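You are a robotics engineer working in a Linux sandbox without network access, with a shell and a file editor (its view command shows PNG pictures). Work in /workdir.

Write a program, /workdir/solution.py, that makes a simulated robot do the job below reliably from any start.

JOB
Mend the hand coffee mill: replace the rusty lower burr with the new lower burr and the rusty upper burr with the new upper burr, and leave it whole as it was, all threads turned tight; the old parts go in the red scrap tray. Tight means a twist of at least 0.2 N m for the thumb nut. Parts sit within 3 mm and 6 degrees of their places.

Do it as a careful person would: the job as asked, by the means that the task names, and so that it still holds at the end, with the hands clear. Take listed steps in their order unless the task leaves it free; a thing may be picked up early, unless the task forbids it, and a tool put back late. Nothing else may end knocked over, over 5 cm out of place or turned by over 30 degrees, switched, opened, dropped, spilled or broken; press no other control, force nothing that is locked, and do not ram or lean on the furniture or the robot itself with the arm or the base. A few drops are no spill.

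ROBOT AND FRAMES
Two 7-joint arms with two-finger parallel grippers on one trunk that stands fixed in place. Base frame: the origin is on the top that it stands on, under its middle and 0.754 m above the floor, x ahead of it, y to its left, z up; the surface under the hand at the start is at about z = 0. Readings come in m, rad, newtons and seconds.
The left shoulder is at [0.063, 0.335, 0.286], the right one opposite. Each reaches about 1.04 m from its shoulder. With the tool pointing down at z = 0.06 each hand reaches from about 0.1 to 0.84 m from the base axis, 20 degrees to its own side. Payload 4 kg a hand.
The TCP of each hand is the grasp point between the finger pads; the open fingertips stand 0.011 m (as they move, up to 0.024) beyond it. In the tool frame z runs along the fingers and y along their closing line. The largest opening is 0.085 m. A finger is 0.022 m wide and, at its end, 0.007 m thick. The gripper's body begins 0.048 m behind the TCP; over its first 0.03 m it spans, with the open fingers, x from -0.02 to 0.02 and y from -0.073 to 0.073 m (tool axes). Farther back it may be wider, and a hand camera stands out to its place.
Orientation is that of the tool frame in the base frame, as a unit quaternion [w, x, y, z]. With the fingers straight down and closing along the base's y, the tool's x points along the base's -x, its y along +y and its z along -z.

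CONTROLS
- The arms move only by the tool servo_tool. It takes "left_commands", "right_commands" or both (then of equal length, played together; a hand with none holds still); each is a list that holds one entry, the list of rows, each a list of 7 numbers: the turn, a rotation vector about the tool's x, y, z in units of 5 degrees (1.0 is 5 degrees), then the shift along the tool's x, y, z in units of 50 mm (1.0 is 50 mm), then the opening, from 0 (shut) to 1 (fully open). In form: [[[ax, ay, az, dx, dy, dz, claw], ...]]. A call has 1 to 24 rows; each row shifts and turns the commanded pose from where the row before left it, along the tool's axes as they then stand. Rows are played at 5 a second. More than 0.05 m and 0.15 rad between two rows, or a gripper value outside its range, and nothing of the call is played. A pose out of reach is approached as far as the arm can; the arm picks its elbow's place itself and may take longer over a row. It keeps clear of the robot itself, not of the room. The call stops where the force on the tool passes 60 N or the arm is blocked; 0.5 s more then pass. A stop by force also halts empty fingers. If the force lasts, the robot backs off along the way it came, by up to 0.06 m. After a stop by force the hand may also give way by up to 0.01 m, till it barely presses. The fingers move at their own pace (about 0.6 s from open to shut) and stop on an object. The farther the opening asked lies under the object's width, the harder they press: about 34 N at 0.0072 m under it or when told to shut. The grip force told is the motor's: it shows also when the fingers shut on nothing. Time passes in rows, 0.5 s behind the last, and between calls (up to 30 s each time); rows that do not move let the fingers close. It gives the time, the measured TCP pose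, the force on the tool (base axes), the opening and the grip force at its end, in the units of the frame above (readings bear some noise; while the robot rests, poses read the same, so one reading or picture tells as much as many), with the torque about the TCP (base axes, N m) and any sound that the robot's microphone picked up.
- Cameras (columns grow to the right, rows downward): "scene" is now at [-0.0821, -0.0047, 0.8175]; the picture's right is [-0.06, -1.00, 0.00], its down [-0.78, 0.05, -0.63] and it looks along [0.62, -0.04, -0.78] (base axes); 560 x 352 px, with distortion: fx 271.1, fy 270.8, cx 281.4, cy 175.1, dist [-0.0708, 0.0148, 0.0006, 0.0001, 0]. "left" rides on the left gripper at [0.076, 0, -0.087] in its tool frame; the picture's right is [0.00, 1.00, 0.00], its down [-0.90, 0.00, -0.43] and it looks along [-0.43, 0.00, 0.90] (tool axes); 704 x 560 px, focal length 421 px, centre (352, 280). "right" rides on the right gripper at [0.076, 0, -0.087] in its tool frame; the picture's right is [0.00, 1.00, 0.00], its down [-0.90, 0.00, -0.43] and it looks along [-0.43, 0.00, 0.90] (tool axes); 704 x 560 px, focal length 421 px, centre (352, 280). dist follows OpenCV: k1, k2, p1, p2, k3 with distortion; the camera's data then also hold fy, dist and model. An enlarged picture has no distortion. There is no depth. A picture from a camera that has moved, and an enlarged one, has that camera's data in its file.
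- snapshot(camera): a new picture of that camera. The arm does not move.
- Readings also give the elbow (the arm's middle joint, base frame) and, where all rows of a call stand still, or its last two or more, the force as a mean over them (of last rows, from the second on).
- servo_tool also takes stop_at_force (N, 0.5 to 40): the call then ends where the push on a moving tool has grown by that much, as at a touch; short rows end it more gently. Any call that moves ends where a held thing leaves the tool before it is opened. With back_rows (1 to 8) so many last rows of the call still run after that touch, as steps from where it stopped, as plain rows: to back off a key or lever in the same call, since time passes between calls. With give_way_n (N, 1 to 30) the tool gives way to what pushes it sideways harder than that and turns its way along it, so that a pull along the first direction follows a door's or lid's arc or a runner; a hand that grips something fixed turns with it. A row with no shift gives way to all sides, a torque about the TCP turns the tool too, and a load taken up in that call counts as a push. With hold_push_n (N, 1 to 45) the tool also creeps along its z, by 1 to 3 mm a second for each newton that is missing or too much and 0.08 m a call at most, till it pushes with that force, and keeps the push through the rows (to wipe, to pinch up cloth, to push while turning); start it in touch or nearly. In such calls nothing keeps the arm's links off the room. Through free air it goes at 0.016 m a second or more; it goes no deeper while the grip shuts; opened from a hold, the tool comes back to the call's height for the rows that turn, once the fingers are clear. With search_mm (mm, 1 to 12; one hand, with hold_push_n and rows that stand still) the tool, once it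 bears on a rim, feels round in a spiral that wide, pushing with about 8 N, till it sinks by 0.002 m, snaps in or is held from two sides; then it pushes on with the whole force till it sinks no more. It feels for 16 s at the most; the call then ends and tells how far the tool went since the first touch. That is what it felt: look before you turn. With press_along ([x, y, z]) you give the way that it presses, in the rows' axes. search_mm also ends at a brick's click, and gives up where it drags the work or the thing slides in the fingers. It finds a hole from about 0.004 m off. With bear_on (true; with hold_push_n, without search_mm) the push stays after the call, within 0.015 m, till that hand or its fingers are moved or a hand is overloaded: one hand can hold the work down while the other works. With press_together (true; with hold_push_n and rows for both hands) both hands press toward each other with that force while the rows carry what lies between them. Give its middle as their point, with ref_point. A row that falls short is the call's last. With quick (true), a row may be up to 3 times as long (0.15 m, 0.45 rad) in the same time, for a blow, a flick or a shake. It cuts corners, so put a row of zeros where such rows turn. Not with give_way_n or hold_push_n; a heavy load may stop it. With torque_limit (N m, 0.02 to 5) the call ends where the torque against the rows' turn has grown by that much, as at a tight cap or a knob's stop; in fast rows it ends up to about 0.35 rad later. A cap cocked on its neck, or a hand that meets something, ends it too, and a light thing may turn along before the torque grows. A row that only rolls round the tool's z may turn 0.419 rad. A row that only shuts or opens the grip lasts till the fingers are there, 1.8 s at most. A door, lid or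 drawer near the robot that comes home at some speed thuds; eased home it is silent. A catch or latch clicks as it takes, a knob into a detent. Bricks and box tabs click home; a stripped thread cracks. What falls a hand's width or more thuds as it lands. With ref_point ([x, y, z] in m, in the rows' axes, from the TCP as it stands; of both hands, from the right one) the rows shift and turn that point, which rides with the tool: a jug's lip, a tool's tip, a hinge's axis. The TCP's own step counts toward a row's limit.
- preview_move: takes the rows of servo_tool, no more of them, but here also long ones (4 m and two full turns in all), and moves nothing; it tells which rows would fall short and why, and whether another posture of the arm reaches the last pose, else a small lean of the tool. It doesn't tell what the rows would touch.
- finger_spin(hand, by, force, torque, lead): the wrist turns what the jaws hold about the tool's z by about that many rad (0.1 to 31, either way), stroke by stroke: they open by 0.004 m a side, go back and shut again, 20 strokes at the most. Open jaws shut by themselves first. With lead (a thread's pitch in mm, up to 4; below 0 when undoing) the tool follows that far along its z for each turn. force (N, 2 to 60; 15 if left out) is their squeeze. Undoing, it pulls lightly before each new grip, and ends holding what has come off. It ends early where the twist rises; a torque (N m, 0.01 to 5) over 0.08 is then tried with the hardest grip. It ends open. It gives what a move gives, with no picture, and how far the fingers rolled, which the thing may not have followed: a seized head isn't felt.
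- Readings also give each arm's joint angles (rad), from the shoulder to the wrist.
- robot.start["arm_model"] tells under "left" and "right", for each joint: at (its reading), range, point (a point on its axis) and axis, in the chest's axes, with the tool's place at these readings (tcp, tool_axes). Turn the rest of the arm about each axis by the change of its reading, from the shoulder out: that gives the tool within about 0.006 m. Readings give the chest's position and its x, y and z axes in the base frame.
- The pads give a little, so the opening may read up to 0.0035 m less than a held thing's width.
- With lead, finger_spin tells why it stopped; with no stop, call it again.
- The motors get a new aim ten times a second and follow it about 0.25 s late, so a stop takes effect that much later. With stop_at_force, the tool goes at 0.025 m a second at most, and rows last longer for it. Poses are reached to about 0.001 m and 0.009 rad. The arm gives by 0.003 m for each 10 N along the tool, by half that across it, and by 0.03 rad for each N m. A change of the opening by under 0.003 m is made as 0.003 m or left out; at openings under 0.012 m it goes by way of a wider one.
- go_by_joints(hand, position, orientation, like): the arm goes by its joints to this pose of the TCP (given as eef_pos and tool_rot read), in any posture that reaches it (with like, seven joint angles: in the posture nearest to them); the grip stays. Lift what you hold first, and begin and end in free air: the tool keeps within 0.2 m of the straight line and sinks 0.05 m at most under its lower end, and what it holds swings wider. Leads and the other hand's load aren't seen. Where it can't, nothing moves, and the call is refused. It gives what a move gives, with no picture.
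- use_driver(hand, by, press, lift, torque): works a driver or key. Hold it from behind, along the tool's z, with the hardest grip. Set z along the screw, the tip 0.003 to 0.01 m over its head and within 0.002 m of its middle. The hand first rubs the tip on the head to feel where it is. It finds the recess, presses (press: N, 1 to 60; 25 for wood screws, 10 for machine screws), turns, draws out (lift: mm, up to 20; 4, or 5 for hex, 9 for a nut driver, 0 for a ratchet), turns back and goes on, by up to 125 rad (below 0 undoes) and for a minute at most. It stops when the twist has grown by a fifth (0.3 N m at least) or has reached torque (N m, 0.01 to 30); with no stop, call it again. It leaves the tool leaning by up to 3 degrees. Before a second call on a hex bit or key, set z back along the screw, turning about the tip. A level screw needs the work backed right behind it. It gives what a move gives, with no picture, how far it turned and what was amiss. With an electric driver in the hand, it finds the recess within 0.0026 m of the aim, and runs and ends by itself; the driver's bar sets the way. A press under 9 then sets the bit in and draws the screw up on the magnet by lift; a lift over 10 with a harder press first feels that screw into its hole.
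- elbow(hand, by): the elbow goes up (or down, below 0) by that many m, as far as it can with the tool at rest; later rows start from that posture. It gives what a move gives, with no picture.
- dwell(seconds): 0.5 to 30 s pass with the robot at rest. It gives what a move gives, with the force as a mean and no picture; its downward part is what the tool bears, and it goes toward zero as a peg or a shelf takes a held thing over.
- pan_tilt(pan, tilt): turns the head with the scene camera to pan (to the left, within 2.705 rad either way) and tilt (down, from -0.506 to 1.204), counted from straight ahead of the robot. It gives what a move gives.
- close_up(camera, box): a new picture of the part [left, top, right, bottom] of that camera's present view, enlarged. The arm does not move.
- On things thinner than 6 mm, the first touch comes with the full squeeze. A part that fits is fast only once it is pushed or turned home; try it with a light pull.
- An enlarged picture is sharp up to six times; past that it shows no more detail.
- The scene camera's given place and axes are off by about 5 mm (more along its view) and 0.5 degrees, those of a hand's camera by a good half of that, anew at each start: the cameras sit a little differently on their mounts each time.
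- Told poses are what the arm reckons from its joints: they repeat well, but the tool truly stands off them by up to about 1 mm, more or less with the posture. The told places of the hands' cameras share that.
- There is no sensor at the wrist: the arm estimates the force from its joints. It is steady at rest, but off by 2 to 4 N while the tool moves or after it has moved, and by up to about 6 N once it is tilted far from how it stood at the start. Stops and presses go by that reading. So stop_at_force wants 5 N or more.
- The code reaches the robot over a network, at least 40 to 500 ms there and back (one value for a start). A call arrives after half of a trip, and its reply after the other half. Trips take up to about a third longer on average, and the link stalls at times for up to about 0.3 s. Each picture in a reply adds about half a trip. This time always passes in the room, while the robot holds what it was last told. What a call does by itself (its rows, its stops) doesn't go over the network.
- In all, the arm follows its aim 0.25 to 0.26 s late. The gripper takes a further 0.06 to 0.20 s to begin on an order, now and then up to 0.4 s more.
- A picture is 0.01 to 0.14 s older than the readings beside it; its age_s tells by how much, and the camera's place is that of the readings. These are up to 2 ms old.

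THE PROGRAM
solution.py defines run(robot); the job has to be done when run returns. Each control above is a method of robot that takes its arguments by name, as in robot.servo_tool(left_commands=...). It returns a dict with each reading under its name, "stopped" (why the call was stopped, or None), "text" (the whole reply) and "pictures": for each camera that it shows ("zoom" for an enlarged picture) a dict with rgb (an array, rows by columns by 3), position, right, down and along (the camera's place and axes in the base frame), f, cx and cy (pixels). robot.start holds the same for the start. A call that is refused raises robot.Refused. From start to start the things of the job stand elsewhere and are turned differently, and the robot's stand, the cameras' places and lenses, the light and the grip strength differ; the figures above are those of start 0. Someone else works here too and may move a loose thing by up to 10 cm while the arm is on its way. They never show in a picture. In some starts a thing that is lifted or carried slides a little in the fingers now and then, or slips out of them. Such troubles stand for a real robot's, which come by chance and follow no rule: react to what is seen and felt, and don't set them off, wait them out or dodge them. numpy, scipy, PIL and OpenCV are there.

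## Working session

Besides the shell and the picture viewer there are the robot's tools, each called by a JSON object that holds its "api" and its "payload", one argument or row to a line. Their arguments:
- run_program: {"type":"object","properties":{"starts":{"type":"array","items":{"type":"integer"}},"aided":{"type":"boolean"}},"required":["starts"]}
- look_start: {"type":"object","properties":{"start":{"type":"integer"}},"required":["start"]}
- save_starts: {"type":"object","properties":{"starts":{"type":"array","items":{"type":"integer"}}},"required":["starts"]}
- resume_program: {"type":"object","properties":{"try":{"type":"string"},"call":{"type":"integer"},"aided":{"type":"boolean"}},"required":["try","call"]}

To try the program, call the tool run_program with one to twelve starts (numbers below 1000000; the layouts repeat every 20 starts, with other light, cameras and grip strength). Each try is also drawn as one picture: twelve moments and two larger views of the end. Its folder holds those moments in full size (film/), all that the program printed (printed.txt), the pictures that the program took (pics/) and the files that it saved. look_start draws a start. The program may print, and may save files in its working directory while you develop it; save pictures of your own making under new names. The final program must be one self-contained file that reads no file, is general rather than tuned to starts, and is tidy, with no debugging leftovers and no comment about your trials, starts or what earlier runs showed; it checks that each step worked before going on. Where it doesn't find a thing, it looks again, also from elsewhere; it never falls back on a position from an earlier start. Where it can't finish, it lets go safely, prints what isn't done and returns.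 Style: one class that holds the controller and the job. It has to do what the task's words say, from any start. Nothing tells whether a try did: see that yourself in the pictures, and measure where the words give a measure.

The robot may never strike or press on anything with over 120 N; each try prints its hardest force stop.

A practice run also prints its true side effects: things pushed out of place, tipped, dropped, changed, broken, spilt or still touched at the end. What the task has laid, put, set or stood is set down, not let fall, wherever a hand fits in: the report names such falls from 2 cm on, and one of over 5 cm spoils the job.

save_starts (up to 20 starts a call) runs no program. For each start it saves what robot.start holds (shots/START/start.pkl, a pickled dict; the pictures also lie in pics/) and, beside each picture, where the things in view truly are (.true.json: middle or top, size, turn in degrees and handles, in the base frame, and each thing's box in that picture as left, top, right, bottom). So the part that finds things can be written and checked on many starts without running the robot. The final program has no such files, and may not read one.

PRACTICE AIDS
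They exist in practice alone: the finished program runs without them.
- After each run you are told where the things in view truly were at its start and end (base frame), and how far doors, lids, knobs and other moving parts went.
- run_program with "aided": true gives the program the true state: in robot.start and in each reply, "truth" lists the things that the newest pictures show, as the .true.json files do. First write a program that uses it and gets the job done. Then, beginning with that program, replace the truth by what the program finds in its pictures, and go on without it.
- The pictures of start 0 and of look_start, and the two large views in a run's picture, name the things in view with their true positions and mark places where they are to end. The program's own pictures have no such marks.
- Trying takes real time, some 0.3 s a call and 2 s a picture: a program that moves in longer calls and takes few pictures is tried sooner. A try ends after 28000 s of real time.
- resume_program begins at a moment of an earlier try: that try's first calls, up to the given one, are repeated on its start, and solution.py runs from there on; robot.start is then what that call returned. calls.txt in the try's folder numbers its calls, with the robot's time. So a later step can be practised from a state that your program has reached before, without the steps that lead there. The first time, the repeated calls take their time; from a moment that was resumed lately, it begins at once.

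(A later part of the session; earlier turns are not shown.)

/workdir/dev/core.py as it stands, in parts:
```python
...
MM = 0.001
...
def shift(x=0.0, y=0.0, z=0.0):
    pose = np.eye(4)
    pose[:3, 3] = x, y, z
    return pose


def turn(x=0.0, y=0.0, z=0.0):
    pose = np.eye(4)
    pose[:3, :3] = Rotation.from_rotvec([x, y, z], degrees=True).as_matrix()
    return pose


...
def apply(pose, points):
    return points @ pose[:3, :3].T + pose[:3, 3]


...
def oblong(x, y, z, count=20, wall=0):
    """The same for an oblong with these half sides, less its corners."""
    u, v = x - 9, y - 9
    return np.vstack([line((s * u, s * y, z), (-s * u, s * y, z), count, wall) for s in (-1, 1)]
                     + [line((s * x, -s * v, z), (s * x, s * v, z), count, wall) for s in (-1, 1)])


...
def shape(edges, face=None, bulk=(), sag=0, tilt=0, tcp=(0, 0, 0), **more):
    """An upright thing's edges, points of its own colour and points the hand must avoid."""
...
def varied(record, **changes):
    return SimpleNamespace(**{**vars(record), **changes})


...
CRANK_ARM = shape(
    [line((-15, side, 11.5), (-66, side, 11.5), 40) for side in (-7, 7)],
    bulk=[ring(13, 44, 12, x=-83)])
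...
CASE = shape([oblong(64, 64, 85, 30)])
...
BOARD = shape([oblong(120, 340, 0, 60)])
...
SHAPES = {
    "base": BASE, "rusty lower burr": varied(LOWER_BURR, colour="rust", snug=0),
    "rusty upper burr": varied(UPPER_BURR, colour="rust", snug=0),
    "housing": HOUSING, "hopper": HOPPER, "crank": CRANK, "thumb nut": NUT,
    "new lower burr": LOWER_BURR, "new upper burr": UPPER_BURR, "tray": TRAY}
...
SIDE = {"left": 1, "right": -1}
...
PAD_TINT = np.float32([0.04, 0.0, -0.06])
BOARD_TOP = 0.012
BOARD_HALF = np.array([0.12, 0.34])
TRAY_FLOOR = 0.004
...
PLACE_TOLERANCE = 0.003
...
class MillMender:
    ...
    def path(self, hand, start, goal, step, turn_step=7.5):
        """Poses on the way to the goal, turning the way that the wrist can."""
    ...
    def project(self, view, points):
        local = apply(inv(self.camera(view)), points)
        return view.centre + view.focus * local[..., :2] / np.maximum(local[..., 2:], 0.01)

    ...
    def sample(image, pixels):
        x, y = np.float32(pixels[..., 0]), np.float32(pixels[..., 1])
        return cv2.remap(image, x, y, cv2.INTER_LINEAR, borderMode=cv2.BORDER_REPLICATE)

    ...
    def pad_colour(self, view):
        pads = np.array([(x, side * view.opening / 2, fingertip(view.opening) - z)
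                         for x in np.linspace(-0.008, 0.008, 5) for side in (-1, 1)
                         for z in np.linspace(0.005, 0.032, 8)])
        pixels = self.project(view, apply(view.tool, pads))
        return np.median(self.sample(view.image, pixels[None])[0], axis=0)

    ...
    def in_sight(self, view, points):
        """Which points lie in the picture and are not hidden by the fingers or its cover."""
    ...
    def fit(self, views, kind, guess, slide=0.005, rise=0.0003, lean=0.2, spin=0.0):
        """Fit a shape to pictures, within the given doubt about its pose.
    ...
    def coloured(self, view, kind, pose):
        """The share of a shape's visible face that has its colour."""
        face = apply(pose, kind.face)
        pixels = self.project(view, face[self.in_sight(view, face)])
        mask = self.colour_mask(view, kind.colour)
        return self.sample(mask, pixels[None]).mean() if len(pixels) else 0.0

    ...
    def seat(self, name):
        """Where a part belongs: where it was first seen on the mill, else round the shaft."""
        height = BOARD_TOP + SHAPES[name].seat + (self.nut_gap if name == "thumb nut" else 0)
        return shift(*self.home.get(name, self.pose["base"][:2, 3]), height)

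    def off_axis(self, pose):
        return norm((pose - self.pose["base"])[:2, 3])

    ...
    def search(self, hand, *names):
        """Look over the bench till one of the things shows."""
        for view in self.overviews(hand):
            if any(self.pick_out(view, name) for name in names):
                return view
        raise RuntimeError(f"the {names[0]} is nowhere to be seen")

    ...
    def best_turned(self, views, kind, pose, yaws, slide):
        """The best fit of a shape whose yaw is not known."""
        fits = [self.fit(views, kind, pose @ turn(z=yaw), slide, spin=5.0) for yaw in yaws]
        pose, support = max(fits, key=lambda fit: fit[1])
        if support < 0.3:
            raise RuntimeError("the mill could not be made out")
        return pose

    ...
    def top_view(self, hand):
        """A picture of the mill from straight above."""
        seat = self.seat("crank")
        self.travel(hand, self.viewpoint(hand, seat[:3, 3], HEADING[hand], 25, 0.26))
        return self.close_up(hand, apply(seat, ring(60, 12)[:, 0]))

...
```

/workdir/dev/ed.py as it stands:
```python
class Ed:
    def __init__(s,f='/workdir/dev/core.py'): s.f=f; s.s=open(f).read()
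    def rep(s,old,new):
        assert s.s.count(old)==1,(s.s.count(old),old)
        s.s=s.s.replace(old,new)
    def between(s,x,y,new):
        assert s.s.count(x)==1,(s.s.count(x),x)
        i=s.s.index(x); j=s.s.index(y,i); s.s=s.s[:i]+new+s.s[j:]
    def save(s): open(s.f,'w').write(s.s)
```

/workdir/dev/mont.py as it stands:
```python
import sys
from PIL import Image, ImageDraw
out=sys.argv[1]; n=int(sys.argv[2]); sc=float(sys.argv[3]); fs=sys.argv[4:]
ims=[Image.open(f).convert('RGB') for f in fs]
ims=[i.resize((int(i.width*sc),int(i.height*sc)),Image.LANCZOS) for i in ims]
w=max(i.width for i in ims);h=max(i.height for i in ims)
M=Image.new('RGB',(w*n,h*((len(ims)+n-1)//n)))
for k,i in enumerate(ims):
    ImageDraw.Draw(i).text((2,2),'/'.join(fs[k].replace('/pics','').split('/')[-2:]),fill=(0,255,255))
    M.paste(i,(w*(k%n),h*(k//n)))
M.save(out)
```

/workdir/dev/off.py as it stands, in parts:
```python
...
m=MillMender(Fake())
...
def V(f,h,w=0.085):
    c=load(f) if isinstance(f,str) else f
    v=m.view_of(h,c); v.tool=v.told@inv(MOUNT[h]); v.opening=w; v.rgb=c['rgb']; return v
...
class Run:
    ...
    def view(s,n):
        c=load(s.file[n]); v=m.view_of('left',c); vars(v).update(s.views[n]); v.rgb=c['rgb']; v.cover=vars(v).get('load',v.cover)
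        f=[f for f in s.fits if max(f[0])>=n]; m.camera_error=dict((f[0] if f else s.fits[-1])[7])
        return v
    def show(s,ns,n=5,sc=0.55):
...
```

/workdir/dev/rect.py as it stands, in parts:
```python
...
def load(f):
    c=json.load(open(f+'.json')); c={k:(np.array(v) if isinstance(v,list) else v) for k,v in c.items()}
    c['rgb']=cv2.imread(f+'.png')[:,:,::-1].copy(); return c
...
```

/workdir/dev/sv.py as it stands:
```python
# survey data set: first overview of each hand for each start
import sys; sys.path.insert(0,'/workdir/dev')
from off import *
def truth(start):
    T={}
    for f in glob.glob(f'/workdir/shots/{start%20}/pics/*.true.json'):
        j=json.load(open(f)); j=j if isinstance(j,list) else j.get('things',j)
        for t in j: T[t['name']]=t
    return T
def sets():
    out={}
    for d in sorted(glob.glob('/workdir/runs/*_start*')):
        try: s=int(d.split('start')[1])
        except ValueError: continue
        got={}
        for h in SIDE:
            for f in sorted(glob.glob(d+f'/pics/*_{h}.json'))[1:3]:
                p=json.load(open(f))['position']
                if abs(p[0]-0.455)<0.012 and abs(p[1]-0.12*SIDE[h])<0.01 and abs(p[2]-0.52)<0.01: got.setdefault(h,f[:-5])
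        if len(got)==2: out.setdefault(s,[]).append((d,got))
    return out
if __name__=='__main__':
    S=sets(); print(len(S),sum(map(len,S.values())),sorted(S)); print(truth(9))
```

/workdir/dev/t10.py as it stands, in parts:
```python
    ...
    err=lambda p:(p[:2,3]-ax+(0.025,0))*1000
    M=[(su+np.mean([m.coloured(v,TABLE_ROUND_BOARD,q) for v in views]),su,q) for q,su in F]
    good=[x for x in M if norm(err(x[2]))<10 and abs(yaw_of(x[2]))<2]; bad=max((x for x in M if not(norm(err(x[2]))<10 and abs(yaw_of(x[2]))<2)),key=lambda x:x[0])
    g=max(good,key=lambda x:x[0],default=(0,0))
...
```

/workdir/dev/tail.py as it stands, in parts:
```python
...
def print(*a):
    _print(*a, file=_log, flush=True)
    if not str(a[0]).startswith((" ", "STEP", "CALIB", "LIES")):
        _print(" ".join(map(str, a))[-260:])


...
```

View /tmp/a.png

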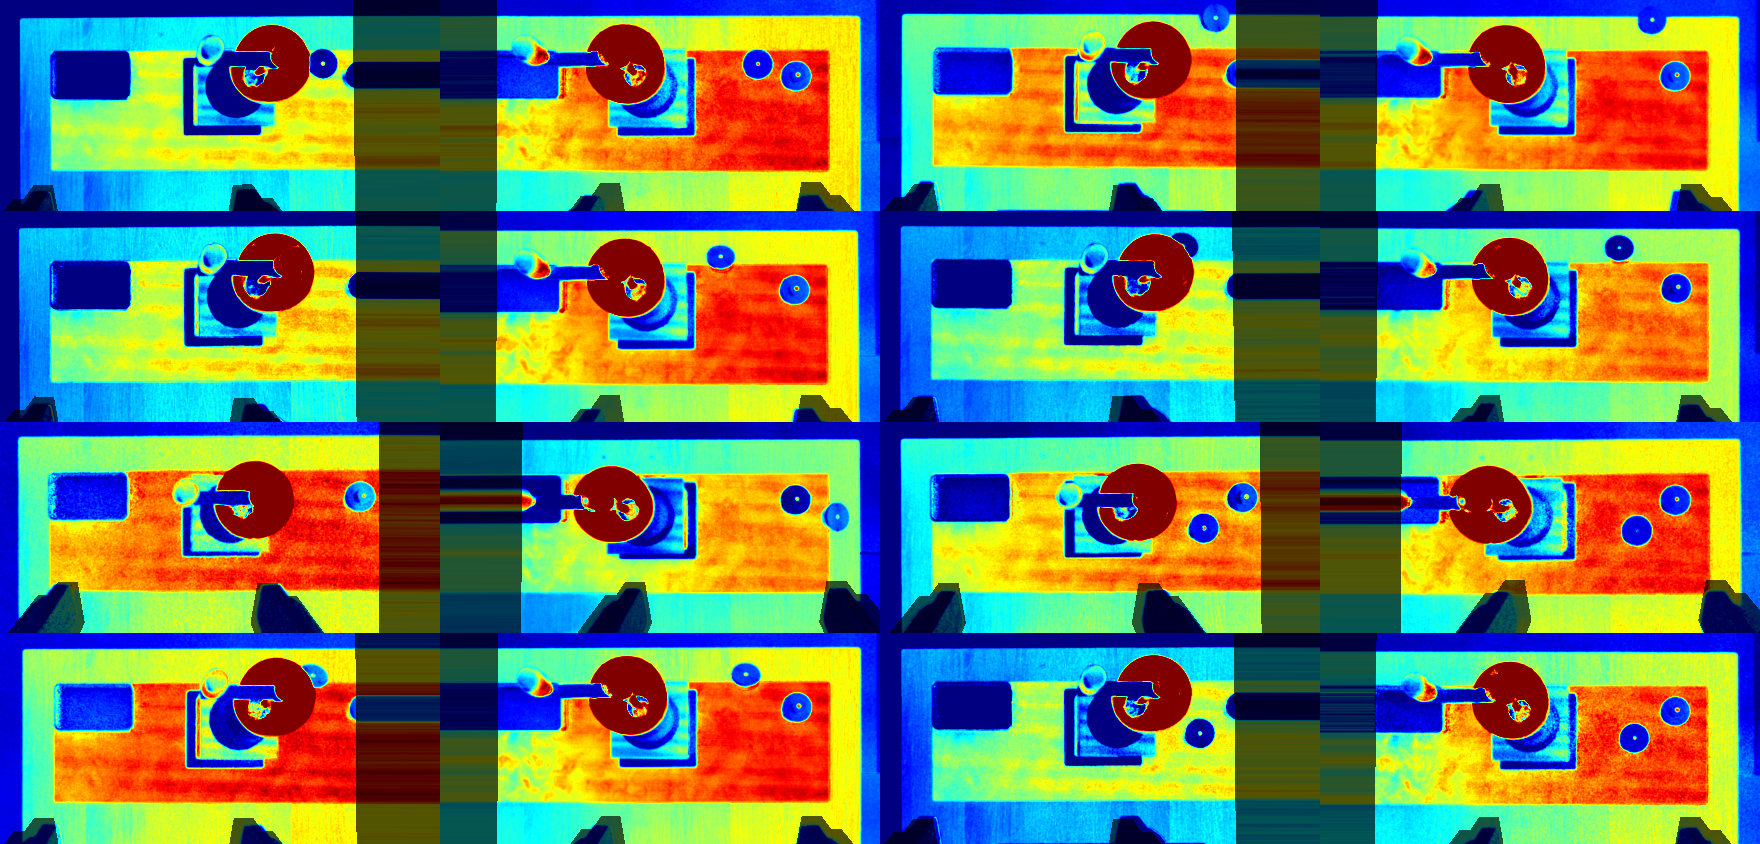

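```bash
cd /workdir && python3 - <<'X'
import sys; sys.path.insert(0,'dev')
from ed import Ed
e=Ed()
e.rep('''TABLE_ROUND_BOARD = shape([oblong(138, 358, -12, 30)], colour="wood")
''','')
e.rep(''' "wood": red - blue > 0.3,''','')
e.between('''    def best_turned(''','''    def top_view(''','''    def best_turned(self, views, kind, poses, yaws, slide):
        """The best fit of a shape that is about at one of the poses, turned by one of the yaws."""
        fits = [self.fit(views, kind, pose @ turn(z=yaw), slide, spin=5.0)
                for pose in poses for yaw in yaws]
        pose, support = max(fits, key=lambda fit: fit[1])
        if support < 0.3:
            raise RuntimeError("the mill and its board could not be made out")
        return pose

    def measure_board(self, views):
        """The pose of the board round the mill, by hue alone, in which its grain does not show."""
        hues = [varied(view, image=np.diff(view.image, axis=2)) for view in views]
        offsets = (-0.04, 0.0, 0.04)
        poses = [self.seat("base") @ shift(x, y) for x in offsets for y in offsets]
        return self.best_turned(hues, BOARD, poses, range(-16, 17, 8), 0.016)

''')
e.rep('''self.best_turned([view], CRANK_ARM, seat, range''','''self.best_turned([view], CRANK_ARM, [seat], range''')
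e.rep('''self.best_turned(views, CASE, self.seat("base"), range''','''self.best_turned(views, CASE, [self.seat("base")], range''')
e.save()
X
awk 'length>100' dev/core.py; sed -i 's/(su+np.mean(\[m.coloured(v,TABLE_ROUND_BOARD,q) for v in views\]),su,q)/(su,su,q)/' dev/t10.py
cd dev; export OMP_NUM_THREADS=1 OPENBLAS_NUM_THREADS=1; (python3 t10.py 0 > /tmp/o0 & python3 t10.py 1 > /tmp/o1; wait); cat /tmp/o0 /tmp/o1 | awk '{print $(NF-2), $0}' | sort -n | cut -d' ' -f2- | head -16; cat /tmp/o0 /tmp/o1 | wc -l; grep -h "1029\|030_start2 " /tmp/o0 /tmp/o1
```

```text
033_start1028 [ 67. -54.] -0.1 n7 good 0.41/0.41 bad 0.47/0.47 [ 67. -54.] 0 margin -0.06 cpu 2.1
033_start1026 [75. 64.] 0.2 n6 good 0.33/0.33 bad 0.38/0.38 [75. 64.] 0 margin -0.05 cpu 1.9
033_start1027 [66. 61.] 0.0 n6 good 0.45/0.45 bad 0.50/0.50 [66. 61.] 0 margin -0.05 cpu 2.1
033_start1030 [71. 61.] -0.3 n6 good 0.31/0.31 bad 0.36/0.36 [71. 61.] 0 margin -0.05 cpu 1.9
025_start1010 [-1. 60.] 0.1 n6 good 0.43/0.43 bad 0.46/0.46 [-1. 60.] 0 margin -0.03 cpu 2.0
027_start1016 [ 69. -64.] -0.1 n7 good 0.48/0.48 bad 0.49/0.49 [ 69. -64.] 0 margin -0.02 cpu 2.0
031_start11 [71. 62.] -0.2 n7 good 0.37/0.37 bad 0.38/0.38 [71. 62.] 0 margin -0.02 cpu 1.9
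033_start1024 [72. -3.] -0.1 n6 good 0.50/0.50 bad 0.53/0.53 [72. -3.] 0 margin -0.02 cpu 2.3
033_start1035 [ 1. 55.] 0.2 n7 good 0.38/0.38 bad 0.40/0.40 [ 1. 55.] 0 margin -0.02 cpu 2.2
031_start7 [-2. 63.] 0.2 n6 good 0.45/0.45 bad 0.47/0.47 [-2. 63.] 0 margin -0.01 cpu 1.9
033_start1029 [68. 62.] 0.3 n6 good 0.48/0.48 bad 0.49/0.49 [68. 62.] 0 margin -0.01 cpu 1.9
033_start1032 [ -3. -59.] -0.3 n7 good 0.41/0.41 bad 0.42/0.42 [ -3. -59.] 0 margin -0.01 cpu 2.1
025_start1003 [-1. 65.] 0.1 n6 good 0.47/0.47 bad 0.47/0.47 [-1. 65.] 0 margin -0.00 cpu 1.9
029_start1 [-1. 64.] -0.2 n6 good 0.47/0.47 bad 0.47/0.47 [-1. 64.] 0 margin -0.00 cpu 2.0
029_start13 [-1. 63.] 0.1 n6 good 0.50/0.50 bad 0.50/0.50 [-1. 63.] 0 margin -0.00 cpu 2.0
030_start13 [-0. 63.] 0.1 n6 good 0.52/0.52 bad 0.53/0.53 [-0. 63.] 0 margin -0.00 cpu 2.0
69
030_start2 [-1. -2.] 0.0 n6 good 0.53/0.53 bad 0.45/0.45 [-1. 62.] 0 margin 0.08 cpu 2.4
033_start1029 [68. 62.] 0.3 n6 good 0.48/0.48 bad 0.49/0.49 [68. 62.] 0 margin -0.01 cpu 1.9
```

```bash
cd /workdir && python3 - <<'X'
import sys; sys.path.insert(0,'dev')
from ed import Ed
e=Ed()
e.between('''    def best_turned(''','''    def top_view(''','''    def best_turned(self, views, kind, pose, yaws, slide):
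        """The best fit of a shape whose yaw is not known."""
        fits = [self.fit(views, kind, pose @ turn(z=yaw), slide, spin=5.0) for yaw in yaws]
        pose, support = max(fits, key=lambda fit: fit[1])
        if support < 0.3:
            raise RuntimeError("the mill could not be made out")
        return pose

    def stands_out(self, views, board):
        """The share of its faintest side along which a board there is yellower than the table."""
        rims = [oblong(*BOARD_HALF / MM + out, 0, 40)[:, 0] for out in (-8, 8)]
        rims, clear = apply(board, np.array(rims)), False
        for view in views:
            inner, outer = self.sample(view.image, self.project(view, rims)) @ (0, 1, -1)
            clear |= (inner > outer + 0.05) & self.in_sight(view, rims[1])
        return clear.reshape(4, -1).mean(1).min()

    def measure_board(self, views):
        """The board's pose: of the outlines round the mill, one that stands out on all sides."""
        offsets = (-0.04, 0.0, 0.04)
        fits = [self.fit(views, BOARD, self.seat("base") @ shift(x, y) @ turn(z=yaw), 0.016, spin=4)
                for x in offsets for y in offsets for yaw in range(-16, 17, 8)]
        pose, support = max(fits, key=lambda fit: fit[1] + self.stands_out(views, fit[0]))
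        if support < 0.3:
            raise RuntimeError("the board could not be made out")
        return pose

''')
e.rep('''self.best_turned([view], CRANK_ARM, [seat], range''','''self.best_turned([view], CRANK_ARM, seat, range''')
e.rep('''self.best_turned(views, CASE, [self.seat("base")], range''','''self.best_turned(views, CASE, self.seat("base"), range''')
e.save()
X
awk 'length>100' dev/core.py; sed -i 's/(su,su,q)/(su+m.stands_out(views,q),su,q)/' dev/t10.py
cd dev; export OMP_NUM_THREADS=1 OPENBLAS_NUM_THREADS=1; (python3 t10.py 0 > /tmp/o0 & python3 t10.py 1 > /tmp/o1; wait); cat /tmp/o0 /tmp/o1 | awk '{print $(NF-2), $0}' | sort -n | cut -d' ' -f2- | head -16; cat /tmp/o0 /tmp/o1 | wc -l; grep -h "1029\|030_start2 " /tmp/o0 /tmp/o1; cat /tmp/o0 /tmp/o1 | grep -o "good [0-9./]*" | cut -d/ -f2 | sort -n | head -5
```

```text
033_start1035 [ -2. -11.] 0.0 n0 good 0.00/0.00 bad 1.03/0.41 [ -2. -11.] 0 margin -1.03 cpu 2.3
033_start1028 [-2. 57.] -0.2 n6 good 0.47/0.47 bad 0.62/0.50 [-2. 57.] 0 margin -0.16 cpu 2.2
033_start1033 [  1. -57.] 0.2 n6 good 0.48/0.48 bad 0.59/0.47 [  1. -57.] 0 margin -0.12 cpu 2.3
032_start16 [ 1. -0.] -0.2 n6 good 1.00/0.40 bad 0.80/0.38 [-7.  2.] -3 margin 0.20 cpu 2.3
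027_start1019 [1. 0.] 0.0 n9 good 1.11/0.53 bad 0.85/0.50 [  1. -63.] 0 margin 0.25 cpu 2.2
025_start1000 [-0.  0.] -0.2 n9 good 1.05/0.45 bad 0.70/0.35 [11. -4.] 3 margin 0.36 cpu 2.0
027_start1018 [ 0. -0.] 0.4 n7 good 0.99/0.41 bad 0.60/0.48 [-0. 66.] 0 margin 0.38 cpu 2.1
033_start1030 [-5. -3.] -0.1 n6 good 1.04/0.44 bad 0.66/0.34 [21.  6.] 7 margin 0.38 cpu 2.3
027_start1017 [-3. -2.] 0.2 n6 good 1.05/0.43 bad 0.66/0.31 [5. 1.] 5 margin 0.39 cpu 2.2
031_start11 [ 1. -4.] 0.0 n7 good 1.01/0.41 bad 0.62/0.47 [ -3. -59.] 0 margin 0.39 cpu 2.0
033_start1032 [-2. -4.] 0.1 n6 good 1.06/0.46 bad 0.66/0.51 [-2. 58.] 0 margin 0.40 cpu 2.3
033_start1034 [-4. -4.] -0.0 n8 good 1.03/0.43 bad 0.63/0.36 [30. 11.] 10 margin 0.40 cpu 2.2
028_start58 [-1.  1.] 0.0 n6 good 0.97/0.39 bad 0.56/0.46 [-5. 64.] 1 margin 0.41 cpu 2.0
029_start58 [-1.  4.] 0.0 n6 good 0.96/0.39 bad 0.55/0.50 [69. 64.] 0 margin 0.41 cpu 2.0
023_start11 [ 1. -3.] 0.2 n6 good 1.03/0.43 bad 0.61/0.48 [ -3. -60.] 0 margin 0.42 cpu 2.0
030_start2 [-1. -0.] -0.2 n9 good 1.01/0.41 bad 0.59/0.44 [ -1. -62.] 0 margin 0.42 cpu 2.1
69
030_start2 [-1. -0.] -0.2 n9 good 1.01/0.41 bad 0.59/0.44 [ -1. -62.] 0 margin 0.42 cpu 2.1
033_start1029 [-2. -3.] 0.1 n6 good 1.08/0.46 bad 0.61/0.34 [-45. -13.] 14 margin 0.47 cpu 2.3
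0.00
0.39
0.39
0.39
0.39
```

```bash
cd /workdir && sed -i 's/for out in (-8, 8)\]/for out in (-16, 16)]/' dev/core.py
cd dev; export OMP_NUM_THREADS=1 OPENBLAS_NUM_THREADS=1; sed -i 's/L\[-2:\]/L/' t10.py; (python3 t10.py 0 > /tmp/o0 & python3 t10.py 1 > /tmp/o1; wait); cat /tmp/o0 /tmp/o1 | awk '{print $(NF-2), $0}' | sort -n | cut -d' ' -f2- | head -16; cat /tmp/o0 /tmp/o1 | wc -l; grep -h "1029\|030_start2 " /tmp/o0 /tmp/o1
```

```text
033_start1035 [ -2. -11.] 0.0 n0 good 0.00/0.00 bad 1.03/0.41 [ -2. -11.] 0 margin -1.03 cpu 1.9
033_start1026 [-3. 12.] 0.1 n2 good 1.01/0.39 bad 1.14/0.47 [-3. 12.] 0 margin -0.13 cpu 2.0
026_start2 [ -1. -10.] -0.1 n9 good 1.04/0.44 bad 1.10/0.50 [ -1. -10.] 0 margin -0.06 cpu 2.1
022_start8 [1. 0.] -0.2 n8 good 1.12/0.52 bad 1.11/0.51 [  1. -10.] 0 margin 0.01 cpu 2.1
027_start1018 [ 0. -0.] 0.4 n7 good 0.96/0.41 bad 0.95/0.42 [  0. -10.] 0 margin 0.01 cpu 2.0
027_start1016 [-0.  0.] -0.1 n8 good 1.06/0.48 bad 1.03/0.46 [ -0. -13.] 0 margin 0.02 cpu 1.9
029_start2 [-0.  0.] -0.2 n9 good 0.99/0.39 bad 0.98/0.38 [ -0. -16.] 0 margin 0.02 cpu 2.0
031_start9 [-3.  2.] -0.1 n6 good 1.02/0.40 bad 1.00/0.37 [ -3. -13.] 0 margin 0.02 cpu 2.3
024_start9 [-3.  2.] 0.0 n6 good 1.03/0.41 bad 1.00/0.40 [  0. -13.] 0 margin 0.03 cpu 2.2
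032_start16 [ 1. -5.] -0.3 n6 good 0.98/0.41 bad 0.95/0.38 [-7.  2.] -3 margin 0.03 cpu 2.1
023_start2 [-0. -9.] -0.1 n7 good 1.01/0.41 bad 0.97/0.37 [ -0. -16.] 0 margin 0.04 cpu 2.0
025_start1001 [ 1. -1.] 0.1 n8 good 1.09/0.47 bad 1.05/0.45 [  1. -14.] 0 margin 0.04 cpu 2.1
025_start1011 [1. 2.] 0.3 n6 good 1.08/0.48 bad 1.03/0.46 [  1. -11.] 0 margin 0.04 cpu 2.0
025_start1009 [-0.  3.] 0.2 n7 good 1.11/0.48 bad 1.05/0.43 [ -2. -10.] 0 margin 0.05 cpu 2.1
028_start2 [-1.  0.] -0.1 n8 good 1.07/0.45 bad 1.02/0.42 [ -1. -16.] 0 margin 0.05 cpu 2.0
025_start1002 [ 1. -5.] 0.1 n10 good 1.10/0.50 bad 1.04/0.44 [  1. -12.] 0 margin 0.06 cpu 2.0
110
033_start1029 [-2. -3.] 0.1 n6 good 1.08/0.46 bad 0.76/0.34 [-45. -13.] 14 margin 0.32 cpu 2.0
030_start2 [-1. -0.] -0.2 n9 good 1.01/0.41 bad 0.68/0.33 [-25. -22.] 15 margin 0.33 cpu 2.0
```

```bash
cd /workdir && sed -i 's/for out in (-16, 16)\]/for out in (-12, 12)]/' dev/core.py
cd dev; export OMP_NUM_THREADS=1 OPENBLAS_NUM_THREADS=1; sed -i 's/)<10 and/)<20 and/g' t10.py; (python3 t10.py 0 > /tmp/o0 & python3 t10.py 1 > /tmp/o1; wait); cat /tmp/o0 /tmp/o1 | awk '{print $(NF-2), $0}' | sort -n | cut -d' ' -f2- | head -8; python3 - <<'X'
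import re,numpy as np
L=open('/tmp/o0').readlines()+open('/tmp/o1').readlines()
R=[(l.split()[0],*map(float,re.search(r'\[(.*?)\]',l).group(1).split())) for l in L]
print(sorted(R,key=lambda r:-abs(r[2]))[:14]); print(sorted(R,key=lambda r:-abs(r[1]))[:6])
X
```

```text
033_start1028 [-34.   1.] 15.2 n6 good 0.47/0.47 bad 0.67/0.35 [-34.   1.] 15 margin -0.20 cpu 2.0
032_start16 [ 1. -5.] -0.3 n6 good 1.01/0.41 bad 0.93/0.38 [-7.  2.] -3 margin 0.08 cpu 1.9
025_start1000 [-0.  0.] -0.2 n9 good 1.03/0.45 bad 0.80/0.35 [11. -4.] 3 margin 0.23 cpu 1.8
027_start1017 [-3. -2.] 0.2 n7 good 1.05/0.43 bad 0.81/0.31 [5. 1.] 5 margin 0.24 cpu 2.0
033_start1030 [-5. -3.] -0.1 n7 good 1.04/0.44 bad 0.79/0.34 [21.  6.] 7 margin 0.25 cpu 2.0
026_start58 [-5.  4.] -1.1 n7 good 0.96/0.39 bad 0.70/0.28 [2. 1.] -5 margin 0.26 cpu 1.9
023_start14 [-1.  1.] 0.1 n8 good 1.05/0.47 bad 0.78/0.35 [11. -3.] 4 margin 0.27 cpu 2.0
026_start2 [ -1. -10.] -0.1 n11 good 1.10/0.50 bad 0.81/0.34 [16. -1.] 5 margin 0.29 cpu 1.9
[('033_start1026', -3.0, 12.0), ('033_start1035', -2.0, -11.0), ('026_start2', -1.0, -10.0), ('023_start2', -0.0, -9.0), ('033_start1027', -2.0, 6.0), ('025_start1002', 1.0, -5.0), ('032_start16', 1.0, -5.0), ('024_start58', -1.0, 4.0), ('033_start1025', 3.0, -4.0), ('033_start1033', 1.0, 4.0), ('029_start1', -0.0, -4.0), ('022_start11', 1.0, -4.0), ('031_start11', 1.0, -4.0), ('023_start58', -1.0, 4.0)]
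[('033_start1028', -34.0, 1.0), ('033_start1031', -6.0, -2.0), ('026_start58', -5.0, 4.0), ('033_start1030', -5.0, -3.0), ('022_start9', -3.0, 2.0), ('024_start9', -3.0, 2.0)]
```

```bash
cd /workdir && sed -i 's/for out in (-12, 12)\]/for out in (-16, 16)]/' dev/core.py && python3 - <<'X'
import sys; sys.path.insert(0,'dev')
from ed import Ed
e=Ed()
e.between('''        """Where a part belongs: where''','''    def off_axis''','''        """Where a part belongs: where it was first seen if that is round the shaft, else on it."""
        height = BOARD_TOP + SHAPES[name].seat + (self.nut_gap if name == "thumb nut" else 0)
        axis = self.pose["base"][:2, 3]
        home = self.home.get(name, axis)
        return shift(*(home if norm(home - axis) < PLACE_TOLERANCE else axis), height)

''')
e.rep('''            moved = self.off_axis(pose) > 0.006
            by = (pose - self.pose["base"])[:2, 3] * moved
            self.home = {part: place + by for part, place in self.home.items()}
''','''            moved = self.off_axis(pose) > 0.006
''')
e.rep('''            return tray @ shift(-0.034 if taken > 0 else 0.034, 0, TRAY_FLOOR + 0.006) @ turn(y=13)
''','''            along = -np.sign(taken) * np.clip(0.063 - abs(taken), 0.034, 0.04) if taken else 0.034
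            return tray @ shift(along, 0, TRAY_FLOOR + 0.006) @ turn(y=13)
''')
e.save()
X
awk 'length>100' dev/core.py
cat > dev/t11.py <<'X'
# colour margins of recognised things with and without white balance
from sv import *
out={}
for d in sorted(glob.glob('/workdir/runs/02[57]_*'))+sorted(glob.glob('/workdir/runs/032_*')):
    r=Run(os.path.basename(d)); first={}
    for n in sorted(k for k in r.views if k):
        if 'zoom' not in r.file[n]: first.setdefault(r.views[n]['hand'],n)
    cast={h:m.pad_colour(r.view(n))-PAD_TINT for h,n in first.items()}
    for f in r.fits:
        if len(f[0])>1 or f[1] not in SHAPES or f[6]<0.5 or f[5][2,3]>0.03: continue
        v=r.view(f[0][0]); row=[]
        for c in ({h:np.float32([0,0,0]) for h in SIDE},cast):
            m.colour_cast=c; row.append(m.coloured(v,SHAPES[f[1]],f[5]))
        out.setdefault(f[1],[]).append((*row,f[6]))
for n,R in out.items():
    R=np.array(R); print(f'{n:18s}',len(R),'raw',np.sort(R[:,0])[:6],'wb',np.sort(R[:,1])[:6],'sup',R[np.argsort(R[:,1])[:6],2],'lowest sup',np.sort(R[:,2])[:4])
X
cd dev && python3 t11.py
```

```text
tray               92 raw [0.3  0.37 0.43 0.47 0.48 0.5 ] wb [0.27 0.43 0.45 0.46 0.47 0.49] sup [0.57 0.58 0.57 0.65 0.51 0.62] lowest sup [0.5  0.51 0.51 0.53]
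new lower burr     88 raw [0.73 0.98 1.   1.   1.   1.  ] wb [0.25 0.46 1.   1.   1.   1.  ] sup [0.74 0.72 0.89 0.61 0.78 0.57] lowest sup [0.51 0.53 0.57 0.57]
new upper burr     59 raw [0.92 0.92 1.   1.   1.   1.  ] wb [0.92 0.92 1.   1.   1.   1.  ] sup [0.59 0.6  0.88 0.83 0.85 0.89] lowest sup [0.59 0.6  0.65 0.8 ]
thumb nut          80 raw [0.89 0.89 0.89 0.89 0.94 0.97] wb [0.89 0.89 0.89 0.91 0.94 0.97] sup [0.82 0.82 0.82 0.79 0.8  0.51] lowest sup [0.51 0.64 0.78 0.78]
crank              78 raw [1. 1. 1. 1. 1. 1.] wb [1. 1. 1. 1. 1. 1.] sup [0.87 0.88 0.86 0.85 0.85 0.85] lowest sup [0.8  0.81 0.81 0.81]
hopper             73 raw [0.58 0.6  0.61 0.61 0.64 0.65] wb [0.27 0.28 0.28 0.31 0.32 0.35] sup [0.9  0.91 0.9  0.9  0.94 0.93] lowest sup [0.81 0.82 0.82 0.82]
housing            60 raw [0.83 0.83 0.84 0.85 0.86 0.87] wb [0.72 0.75 0.83 0.83 0.84 0.85] sup [0.84 0.86 0.87 0.86 0.83 0.86] lowest sup [0.79 0.8  0.8  0.8 ]
rusty upper burr   24 raw [0.01 0.03 0.08 0.08 0.08 0.08] wb [0.   0.01 0.03 0.08 0.08 0.08] sup [0.98 0.97 0.97 0.97 0.97 0.99] lowest sup [0.92 0.92 0.94 0.95]
rusty lower burr   24 raw [0. 0. 0. 0. 0. 0.] wb [0. 0. 0. 0. 0. 0.] sup [0.87 0.93 0.91 0.93 0.93 0.91] lowest sup [0.87 0.91 0.91 0.91]
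base               86 raw [0.06 0.07 0.09 0.13 0.13 0.13] wb [0.06 0.07 0.09 0.13 0.13 0.13] sup [0.65 0.55 0.57 0.6  0.56 0.54] lowest sup [0.53 0.54 0.54 0.55]
```

```bash
cd /workdir && cat > dev/t11.py <<'X'
# colours of recognised things against the measured cast
from sv import *
keys,R=pickle.load(open('/tmp/col.pkl','rb'))
for h in SIDE:
    k=np.array([x[1]==h for x in keys]); print(h,'pad',R[k,1].mean(0),R[k,1].std(0),'board',R[k,2].mean(0),R[k,2].std(0),'diff sd',(R[k,2]-R[k,1]).std(0))
out={}
for d in sorted(glob.glob('/workdir/runs/02[57]_*'))+sorted(glob.glob('/workdir/runs/032_*')):
    r=Run(os.path.basename(d)); first={}
    for n in sorted(k for k in r.views if k):
        if 'zoom' not in r.file[n]: first.setdefault(r.views[n]['hand'],n)
    cast={h:m.pad_colour(r.view(n))-PAD_TINT for h,n in first.items()}
    for f in r.fits:
        if len(f[0])>1 or f[1] not in SHAPES or f[6]<0.5 or f[5][2,3]>0.03: continue
        v=r.view(f[0][0]); P=apply(f[5],SHAPES[f[1]].face); P=P[m.in_sight(v,P)]
        if not len(P): continue
        c=m.sample(v.image,m.project(v,P)[None])[0]; k=cast[v.hand]
        out.setdefault((f[1],v.hand),[]).append((np.median(c[:,0]-c[:,1]),np.median(c[:,1]-c[:,2]),np.median(c[:,1])-np.percentile(v.image[...,1],65),k[0]-k[1],k[1]-k[2],int(d.split('start')[1]),f[0][0]))
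pickle.dump(out,open('/tmp/col2.pkl','wb'))
for n,R in out.items():
    R=np.array(R); print(n,len(R))
    for c,t in enumerate(('r-g','g-b')):
        w=R[:,c]-R[:,3+c]
        print('    ',t,'raw',np.percentile(R[:,c],[0,10,50,90,100]),'wb',np.percentile(w,[0,10,50,90,100]),'slope',np.polyfit(R[:,3+c],R[:,c],1)[0].round(2))
    print('     light',np.percentile(R[:,2],[0,10,50,90,100]))
X
cd dev && python3 t11.py
```

```text
left pad [0.06 0.08 3.95] [0.05 0.04 0.22] board [0.25 0.36 4.55] [0.04 0.03 0.11] diff sd [0.02 0.02 0.19]
right pad [0.03 0.05 4.2 ] [0.03 0.04 0.15] board [0.23 0.32 4.77] [0.03 0.03 0.09] diff sd [0.01 0.02 0.12]
('tray', 'left') 79
     r-g raw [0.78 0.83 0.96 1.03 1.11] wb [0.71 0.81 0.94 1.06 1.09] slope 0.18
     g-b raw [-0.01  0.02  0.07  0.12  0.15] wb [-0.05  0.    0.1   0.13  0.17] slope 0.33
     light [-1.02 -0.98 -0.74 -0.62 -0.05]
('new lower burr', 'right') 88
     r-g raw [-0.11 -0.05 -0.    0.04  0.12] wb [-0.03 -0.01  0.04  0.08  0.13] slope 0.67
     g-b raw [-0.07 -0.04  0.01  0.06  0.17] wb [-0.04 -0.01  0.04  0.09  0.18] slope 0.51
     light [-0.02  0.04  0.19  0.37  0.43]
('new upper burr', 'right') 59
     r-g raw [-0.12 -0.05 -0.    0.04  0.09] wb [-0.05 -0.02  0.02  0.07  0.09] slope 0.64
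     g-b raw [-0.07 -0.05  0.    0.06  0.09] wb [-0.05 -0.03  0.03  0.09  0.1 ] slope 0.49
     light [0.04 0.17 0.23 0.31 0.39]
('thumb nut', 'right') 80
     r-g raw [0.18 0.23 0.27 0.32 0.34] wb [0.25 0.27 0.32 0.33 0.34] slope 0.71
     g-b raw [0.68 0.72 0.77 0.82 0.84] wb [0.71 0.77 0.82 0.84 0.85] slope 0.62
     light [-0.1  -0.03 -0.    0.15  0.29]
('crank', 'right') 78
     r-g raw [-0.11 -0.05 -0.01  0.02  0.06] wb [-0.03 -0.01  0.03  0.04  0.05] slope 0.73
     g-b raw [-0.09 -0.07 -0.02  0.01  0.02] wb [-0.04 -0.03  0.02  0.04  0.05] slope 0.56
     light [-0.65 -0.6  -0.49 -0.44 -0.42]
('hopper', 'left') 73
     r-g raw [0.13 0.17 0.2  0.23 0.28] wb [0.03 0.08 0.22 0.24 0.26] slope 0.14
     g-b raw [0.57 0.58 0.63 0.66 0.69] wb [0.49 0.55 0.65 0.7  0.71] slope 0.09
     light [-0.06  0.11  0.16  0.22  0.27]
('housing', 'left') 60
     r-g raw [-0.07 -0.04 -0.    0.03  0.09] wb [-0.16 -0.09  0.02  0.04  0.05] slope 0.22
     g-b raw [-0.08 -0.07 -0.02  0.01  0.04] wb [-0.13 -0.1   0.01  0.04  0.05] slope 0.24
     light [-0.64 -0.62 -0.6  -0.58 -0.57]
('rusty upper burr', 'left') 24
     r-g raw [0.3  0.33 0.36 0.38 0.45] wb [0.22 0.28 0.39 0.41 0.41] slope 0.23
     g-b raw [0.29 0.31 0.36 0.39 0.41] wb [0.27 0.3  0.39 0.41 0.43] slope 0.34
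     light [-0.05 -0.04 -0.03 -0.01  0.02]
('rusty lower burr', 'left') 24
     r-g raw [0.31 0.33 0.36 0.39 0.46] wb [0.22 0.29 0.4  0.41 0.42] slope 0.24
     g-b raw [0.3  0.32 0.37 0.4  0.42] wb [0.28 0.3  0.39 0.42 0.44] slope 0.36
     light [0.   0.01 0.02 0.03 0.05]
('base', 'right') 48
     r-g raw [-0.11 -0.05 -0.02  0.    0.04] wb [-0.04 -0.03  0.02  0.04  0.04] slope 0.57
     g-b raw [-0.07 -0.06 -0.03  0.01  0.01] wb [-0.05 -0.04  0.01  0.04  0.04] slope 0.4
     light [-0.95 -0.76 -0.71 -0.64 -0.59]
('base', 'left') 38
     r-g raw [-0.06 -0.02  0.01  0.05  0.1 ] wb [-0.15 -0.08  0.03  0.05  0.07] slope 0.21
     g-b raw [-0.06 -0.04  0.    0.03  0.06] wb [-0.11 -0.07  0.03  0.06  0.07] slope 0.18
     light [-0.41 -0.38 -0.35 -0.19 -0.17]
('tray', 'right') 13
     r-g raw [0.3  0.47 0.6  0.77 0.79] wb [0.32 0.59 0.62 0.89 0.92] slope -0.21
     g-b raw [-0.05 -0.02  0.08  0.15  0.17] wb [0.05 0.07 0.16 0.18 0.2 ] slope 1.09
     light [-1.45 -1.44 -0.81 -0.42 -0.32]
```

```bash
cd /workdir && d=runs/033_start1031/pics; python3 dev/mont.py /tmp/b1031.png 6 0.36 $d/000_left.png $d/042_left.png $d/053_left.png $d/086_zoom.png $d/095_zoom.png $d/098_zoom.png $d/103_left.png $d/104_zoom.png $d/193_zoom.png $d/201_left.png $d/209_zoom.png $d/214_zoom.png $d/225_left.png $d/235_zoom.png $d/283_left.png $d/295_left.png $d/431_zoom.png $d/464_zoom.png
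```

```text
(no output)
```

View /tmp/b1031.png

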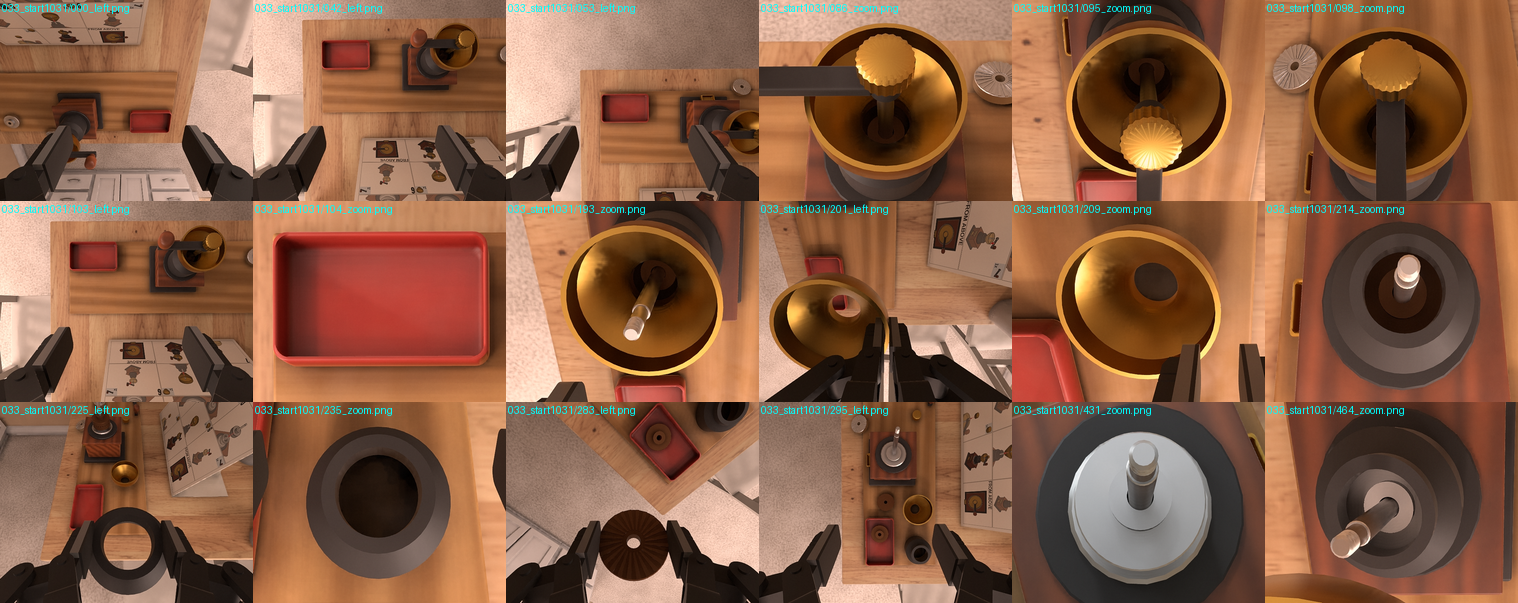

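```bash
cd /workdir/dev && python3 - <<'X'
from sv import *
out=pickle.load(open('/tmp/col2.pkl','rb'))
for h,thing in (('left','housing'),('right','crank')):
  H=np.array(out[(thing,h)])
  for d in sorted(glob.glob('/workdir/runs/02[57]_*')):
    r=Run(os.path.basename(d)); s=int(d.split('start')[1])
    ch=lambda c:f'{100*(c[0]-c[1]):3.0f}/{100*(c[1]-c[2]):3.0f}'
    L=[ch(m.pad_colour(V(d+f'/pics/000_{h}',h)))]+[ch(m.pad_colour(r.view(n))) for n in sorted(k for k in r.views if k) if 'zoom' not in r.file[n] and r.views[n]['hand']==h][:5]
    k=H[H[:,5]==s]
    print(s,h,'thing',(100*np.median(k[:,:2],0)).round(),' pads',' | '.join(L))
X
```

```text
1000 left thing [-3. -2.]  pads  -5/  1 |   6/  9 |   2/  9 |   7/ 49 |  -0/  2
1001 left thing [1. 1.]  pads   1/  4 |  17/ 17 |   7/  9 |  16/ 45 |   4/  7
1002 left thing [9. 1.]  pads  15/  9 |  15/ 17 |  13/ 10 |  28/ 51 |  11/  7
1003 left thing [-4. -8.]  pads  -3/ -5 |  -2/ -4 |   2/  1 |  -1/ 15 |  -0/ -4
1004 left thing [-1. -1.]  pads   7/ 37 |  -1/ -0 |   6/  7 |   8/ 38 |   1/  3
1005 left thing [-1. -3.]  pads  -3/  2 |   7/  6 |   4/  4 |  11/ 20 |   2/  2
1006 left thing [-1.  3.]  pads   2/ 17 |  -0/  8 |   4/  9 |   4/  7 |   1/  8
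1007 left thing [1. 1.]  pads   2/  5 |   1/  6 |   9/ 15 |  13/ 43 |   4/  5
1008 left thing [ 0. -1.]  pads  17/ 18 |   1/  7 |   6/  6 |  16/ 41 |   4/  5
1009 left thing [ 1. -1.]  pads   2/  3 |  19/ 10 |   7/  6 |  13/ 18 |   4/  4
1010 left thing [-1.  0.]  pads  -1/ 45 |   1/  3 |   4/ 10 |  15/ 37 |   1/  5
1011 left thing [-2. -5.]  pads  -0/ -2 |  -1/ -3 |   2/  2 |   8/ 12 |  -1/  1
1012 left thing [-7. -5.]  pads  -4/ -1 |  -6/ -2 |  -0/  5 |   8/ 31 |  -4/ -1
1013 left thing [-0. -4.]  pads   5/  6 |   1/ -0 |   4/  4 |  17/ 26 |   2/  1
1014 left thing [-5. -5.]  pads   4/  6 |  -5/ -1 |   1/  3 |  -1/ 47 |  -3/ -1
1015 left thing [-3. -1.]  pads  -3/  0 |  -3/  1 |   3/  6 |  14/ 52 |   0/  3
1016 left thing [-3. -7.]  pads  -2/ -4 |   9/  6 |   0/ -3 |  15/ 49 |  -1/ -2
1017 left thing [-4. -6.]  pads  -2/ -5 |   8/  8 |   2/ -0 |   5/ 14 |  -2/ -2
1018 left thing [2. 3.]  pads   2/  6 |   8/ 14 |   9/ 14 |  12/ 25 |   4/  7
1019 left thing [-3. -2.]  pads  -3/ -0 |   5/  3 |   5/  7 |   6/ 46 |   1/  2
1020 left thing [-2. -1.]  pads   4/  7 |  -0/  3 |   2/  5 |  12/ 32 |   1/  4
1021 left thing [ 3. -0.]  pads   3/  2 |   4/  4 |   8/  7 |  14/ 36 |   4/  3
1022 left thing [-2. -7.]  pads  -1/ -6 |  -2/ -3 |   4/  0 |  15/ 30 |  -1/ -2
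1023 left thing [ 1. -0.]  pads   2/  2 |   2/  5 |   9/  7 |  13/ 27 |   4/  5
1000 right thing [0. 1.]  pads  -0/  2 |  -0/  2 |   6/  7 |   6/  7 |   8/ 14 |  -1/  1
1001 right thing [-2. -2.]  pads   3/  6 |  -2/  2 |   3/  6 |   3/  7 |   6/ 13 |  -1/  2
1002 right thing [ 2. -1.]  pads  10/ 11 |   6/  7 |   7/  8 |   7/  7 |  11/ 14 |   2/  5
1003 right thing [ 0. -4.]  pads   2/  1 |   3/  5 |   3/  5 |   5/  2 |   7/ 11 |   3/ -4
1004 right thing [1. 0.]  pads   4/  6 |   2/  6 |   5/  8 |   6/  7 |   7/ 13 |   1/  3
1005 right thing [-5. -3.]  pads  -2/  2 |  -5/ -0 |  -2/  5 |  -3/  6 |   4/ 10 |  -3/  0
1006 right thing [-3. -3.]  pads  -1/  6 |   3/  7 |   1/  7 |   1/  7 |   6/ 12 |  -2/  2
1007 right thing [-1.  1.]  pads   3/  9 |   4/ 10 |   2/  9 |  -0/  6 |   8/ 16 |  -1/  5
1008 right thing [-1. -2.]  pads   6/  9 |   5/  7 |   3/  7 |   4/  6 |   8/ 11 |   1/  2
1009 right thing [-1.  2.]  pads   1/  7 |   5/ 11 |   6/ 12 |   5/ 12 |   9/ 19 |   1/  5
1010 right thing [-1.  1.]  pads  -2/  2 |  -2/  4 |   3/  9 |   3/  9 |   7/ 16 |   1/  4
1011 right thing [ 6. -1.]  pads   7/  9 |   7/  6 |  10/  7 |   9/  8 |  11/ 15 |   4/  2
1012 right thing [-10.  -6.]  pads  -7/ -2 | -10/ -5 |  -4/  0 |  -4/  1 |  -2/  7 |  -8/ -4
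1013 right thing [-4. -4.]  pads  -4/ -2 |  -4/ -2 |  -1/  5 |  -0/  3 |   4/  8 |  -4/ -5
1014 right thing [-3. -3.]  pads  -2/  2 |  -2/ -1 |   2/  5 |   2/  5 |   6/ 10 |  -1/  1
1015 right thing [1. 1.]  pads   4/  7 |   1/  4 |   5/  9 |   5/  9 |   8/ 14 |   2/  5
1016 right thing [-0. -4.]  pads   1/  1 |   1/ -0 |   8/  8 |   8/  5 |   7/  8 |   0/ -3
1017 right thing [ 0. -5.]  pads   1/ -2 |   4/  3 |   5/  2 |   5/  2 |   9/  8 |   1/ -1
1018 right thing [-4.  0.]  pads  -0/  7 |   3/ 10 |   2/  8 |   1/  7 |   3/ 13 |  -2/  4
1019 right thing [-2. -4.]  pads  -2/ -2 |  -2/ -3 |   6/  5 |   7/  5 |   5/ 11 |   1/ -2
1020 right thing [-2. -3.]  pads  -2/  5 |  -1/  1 |   3/  7 |   3/  7 |   7/ 13 |   0/  3
1021 right thing [ 1. -0.]  pads   7/  8 |   2/  3 |   6/  8 |   6/  8 |  10/ 16 |   3/  4
1022 right thing [-1. -6.]  pads  -1/ -3 |   0/ -3 |   3/  2 |   2/  2 |   5/  5 |  -2/ -2
1023 right thing [-2. -5.]  pads  -1/  9 |  -3/ -2 |   2/  3 |   2/  2 |   6/  8 |  -3/ -2
```

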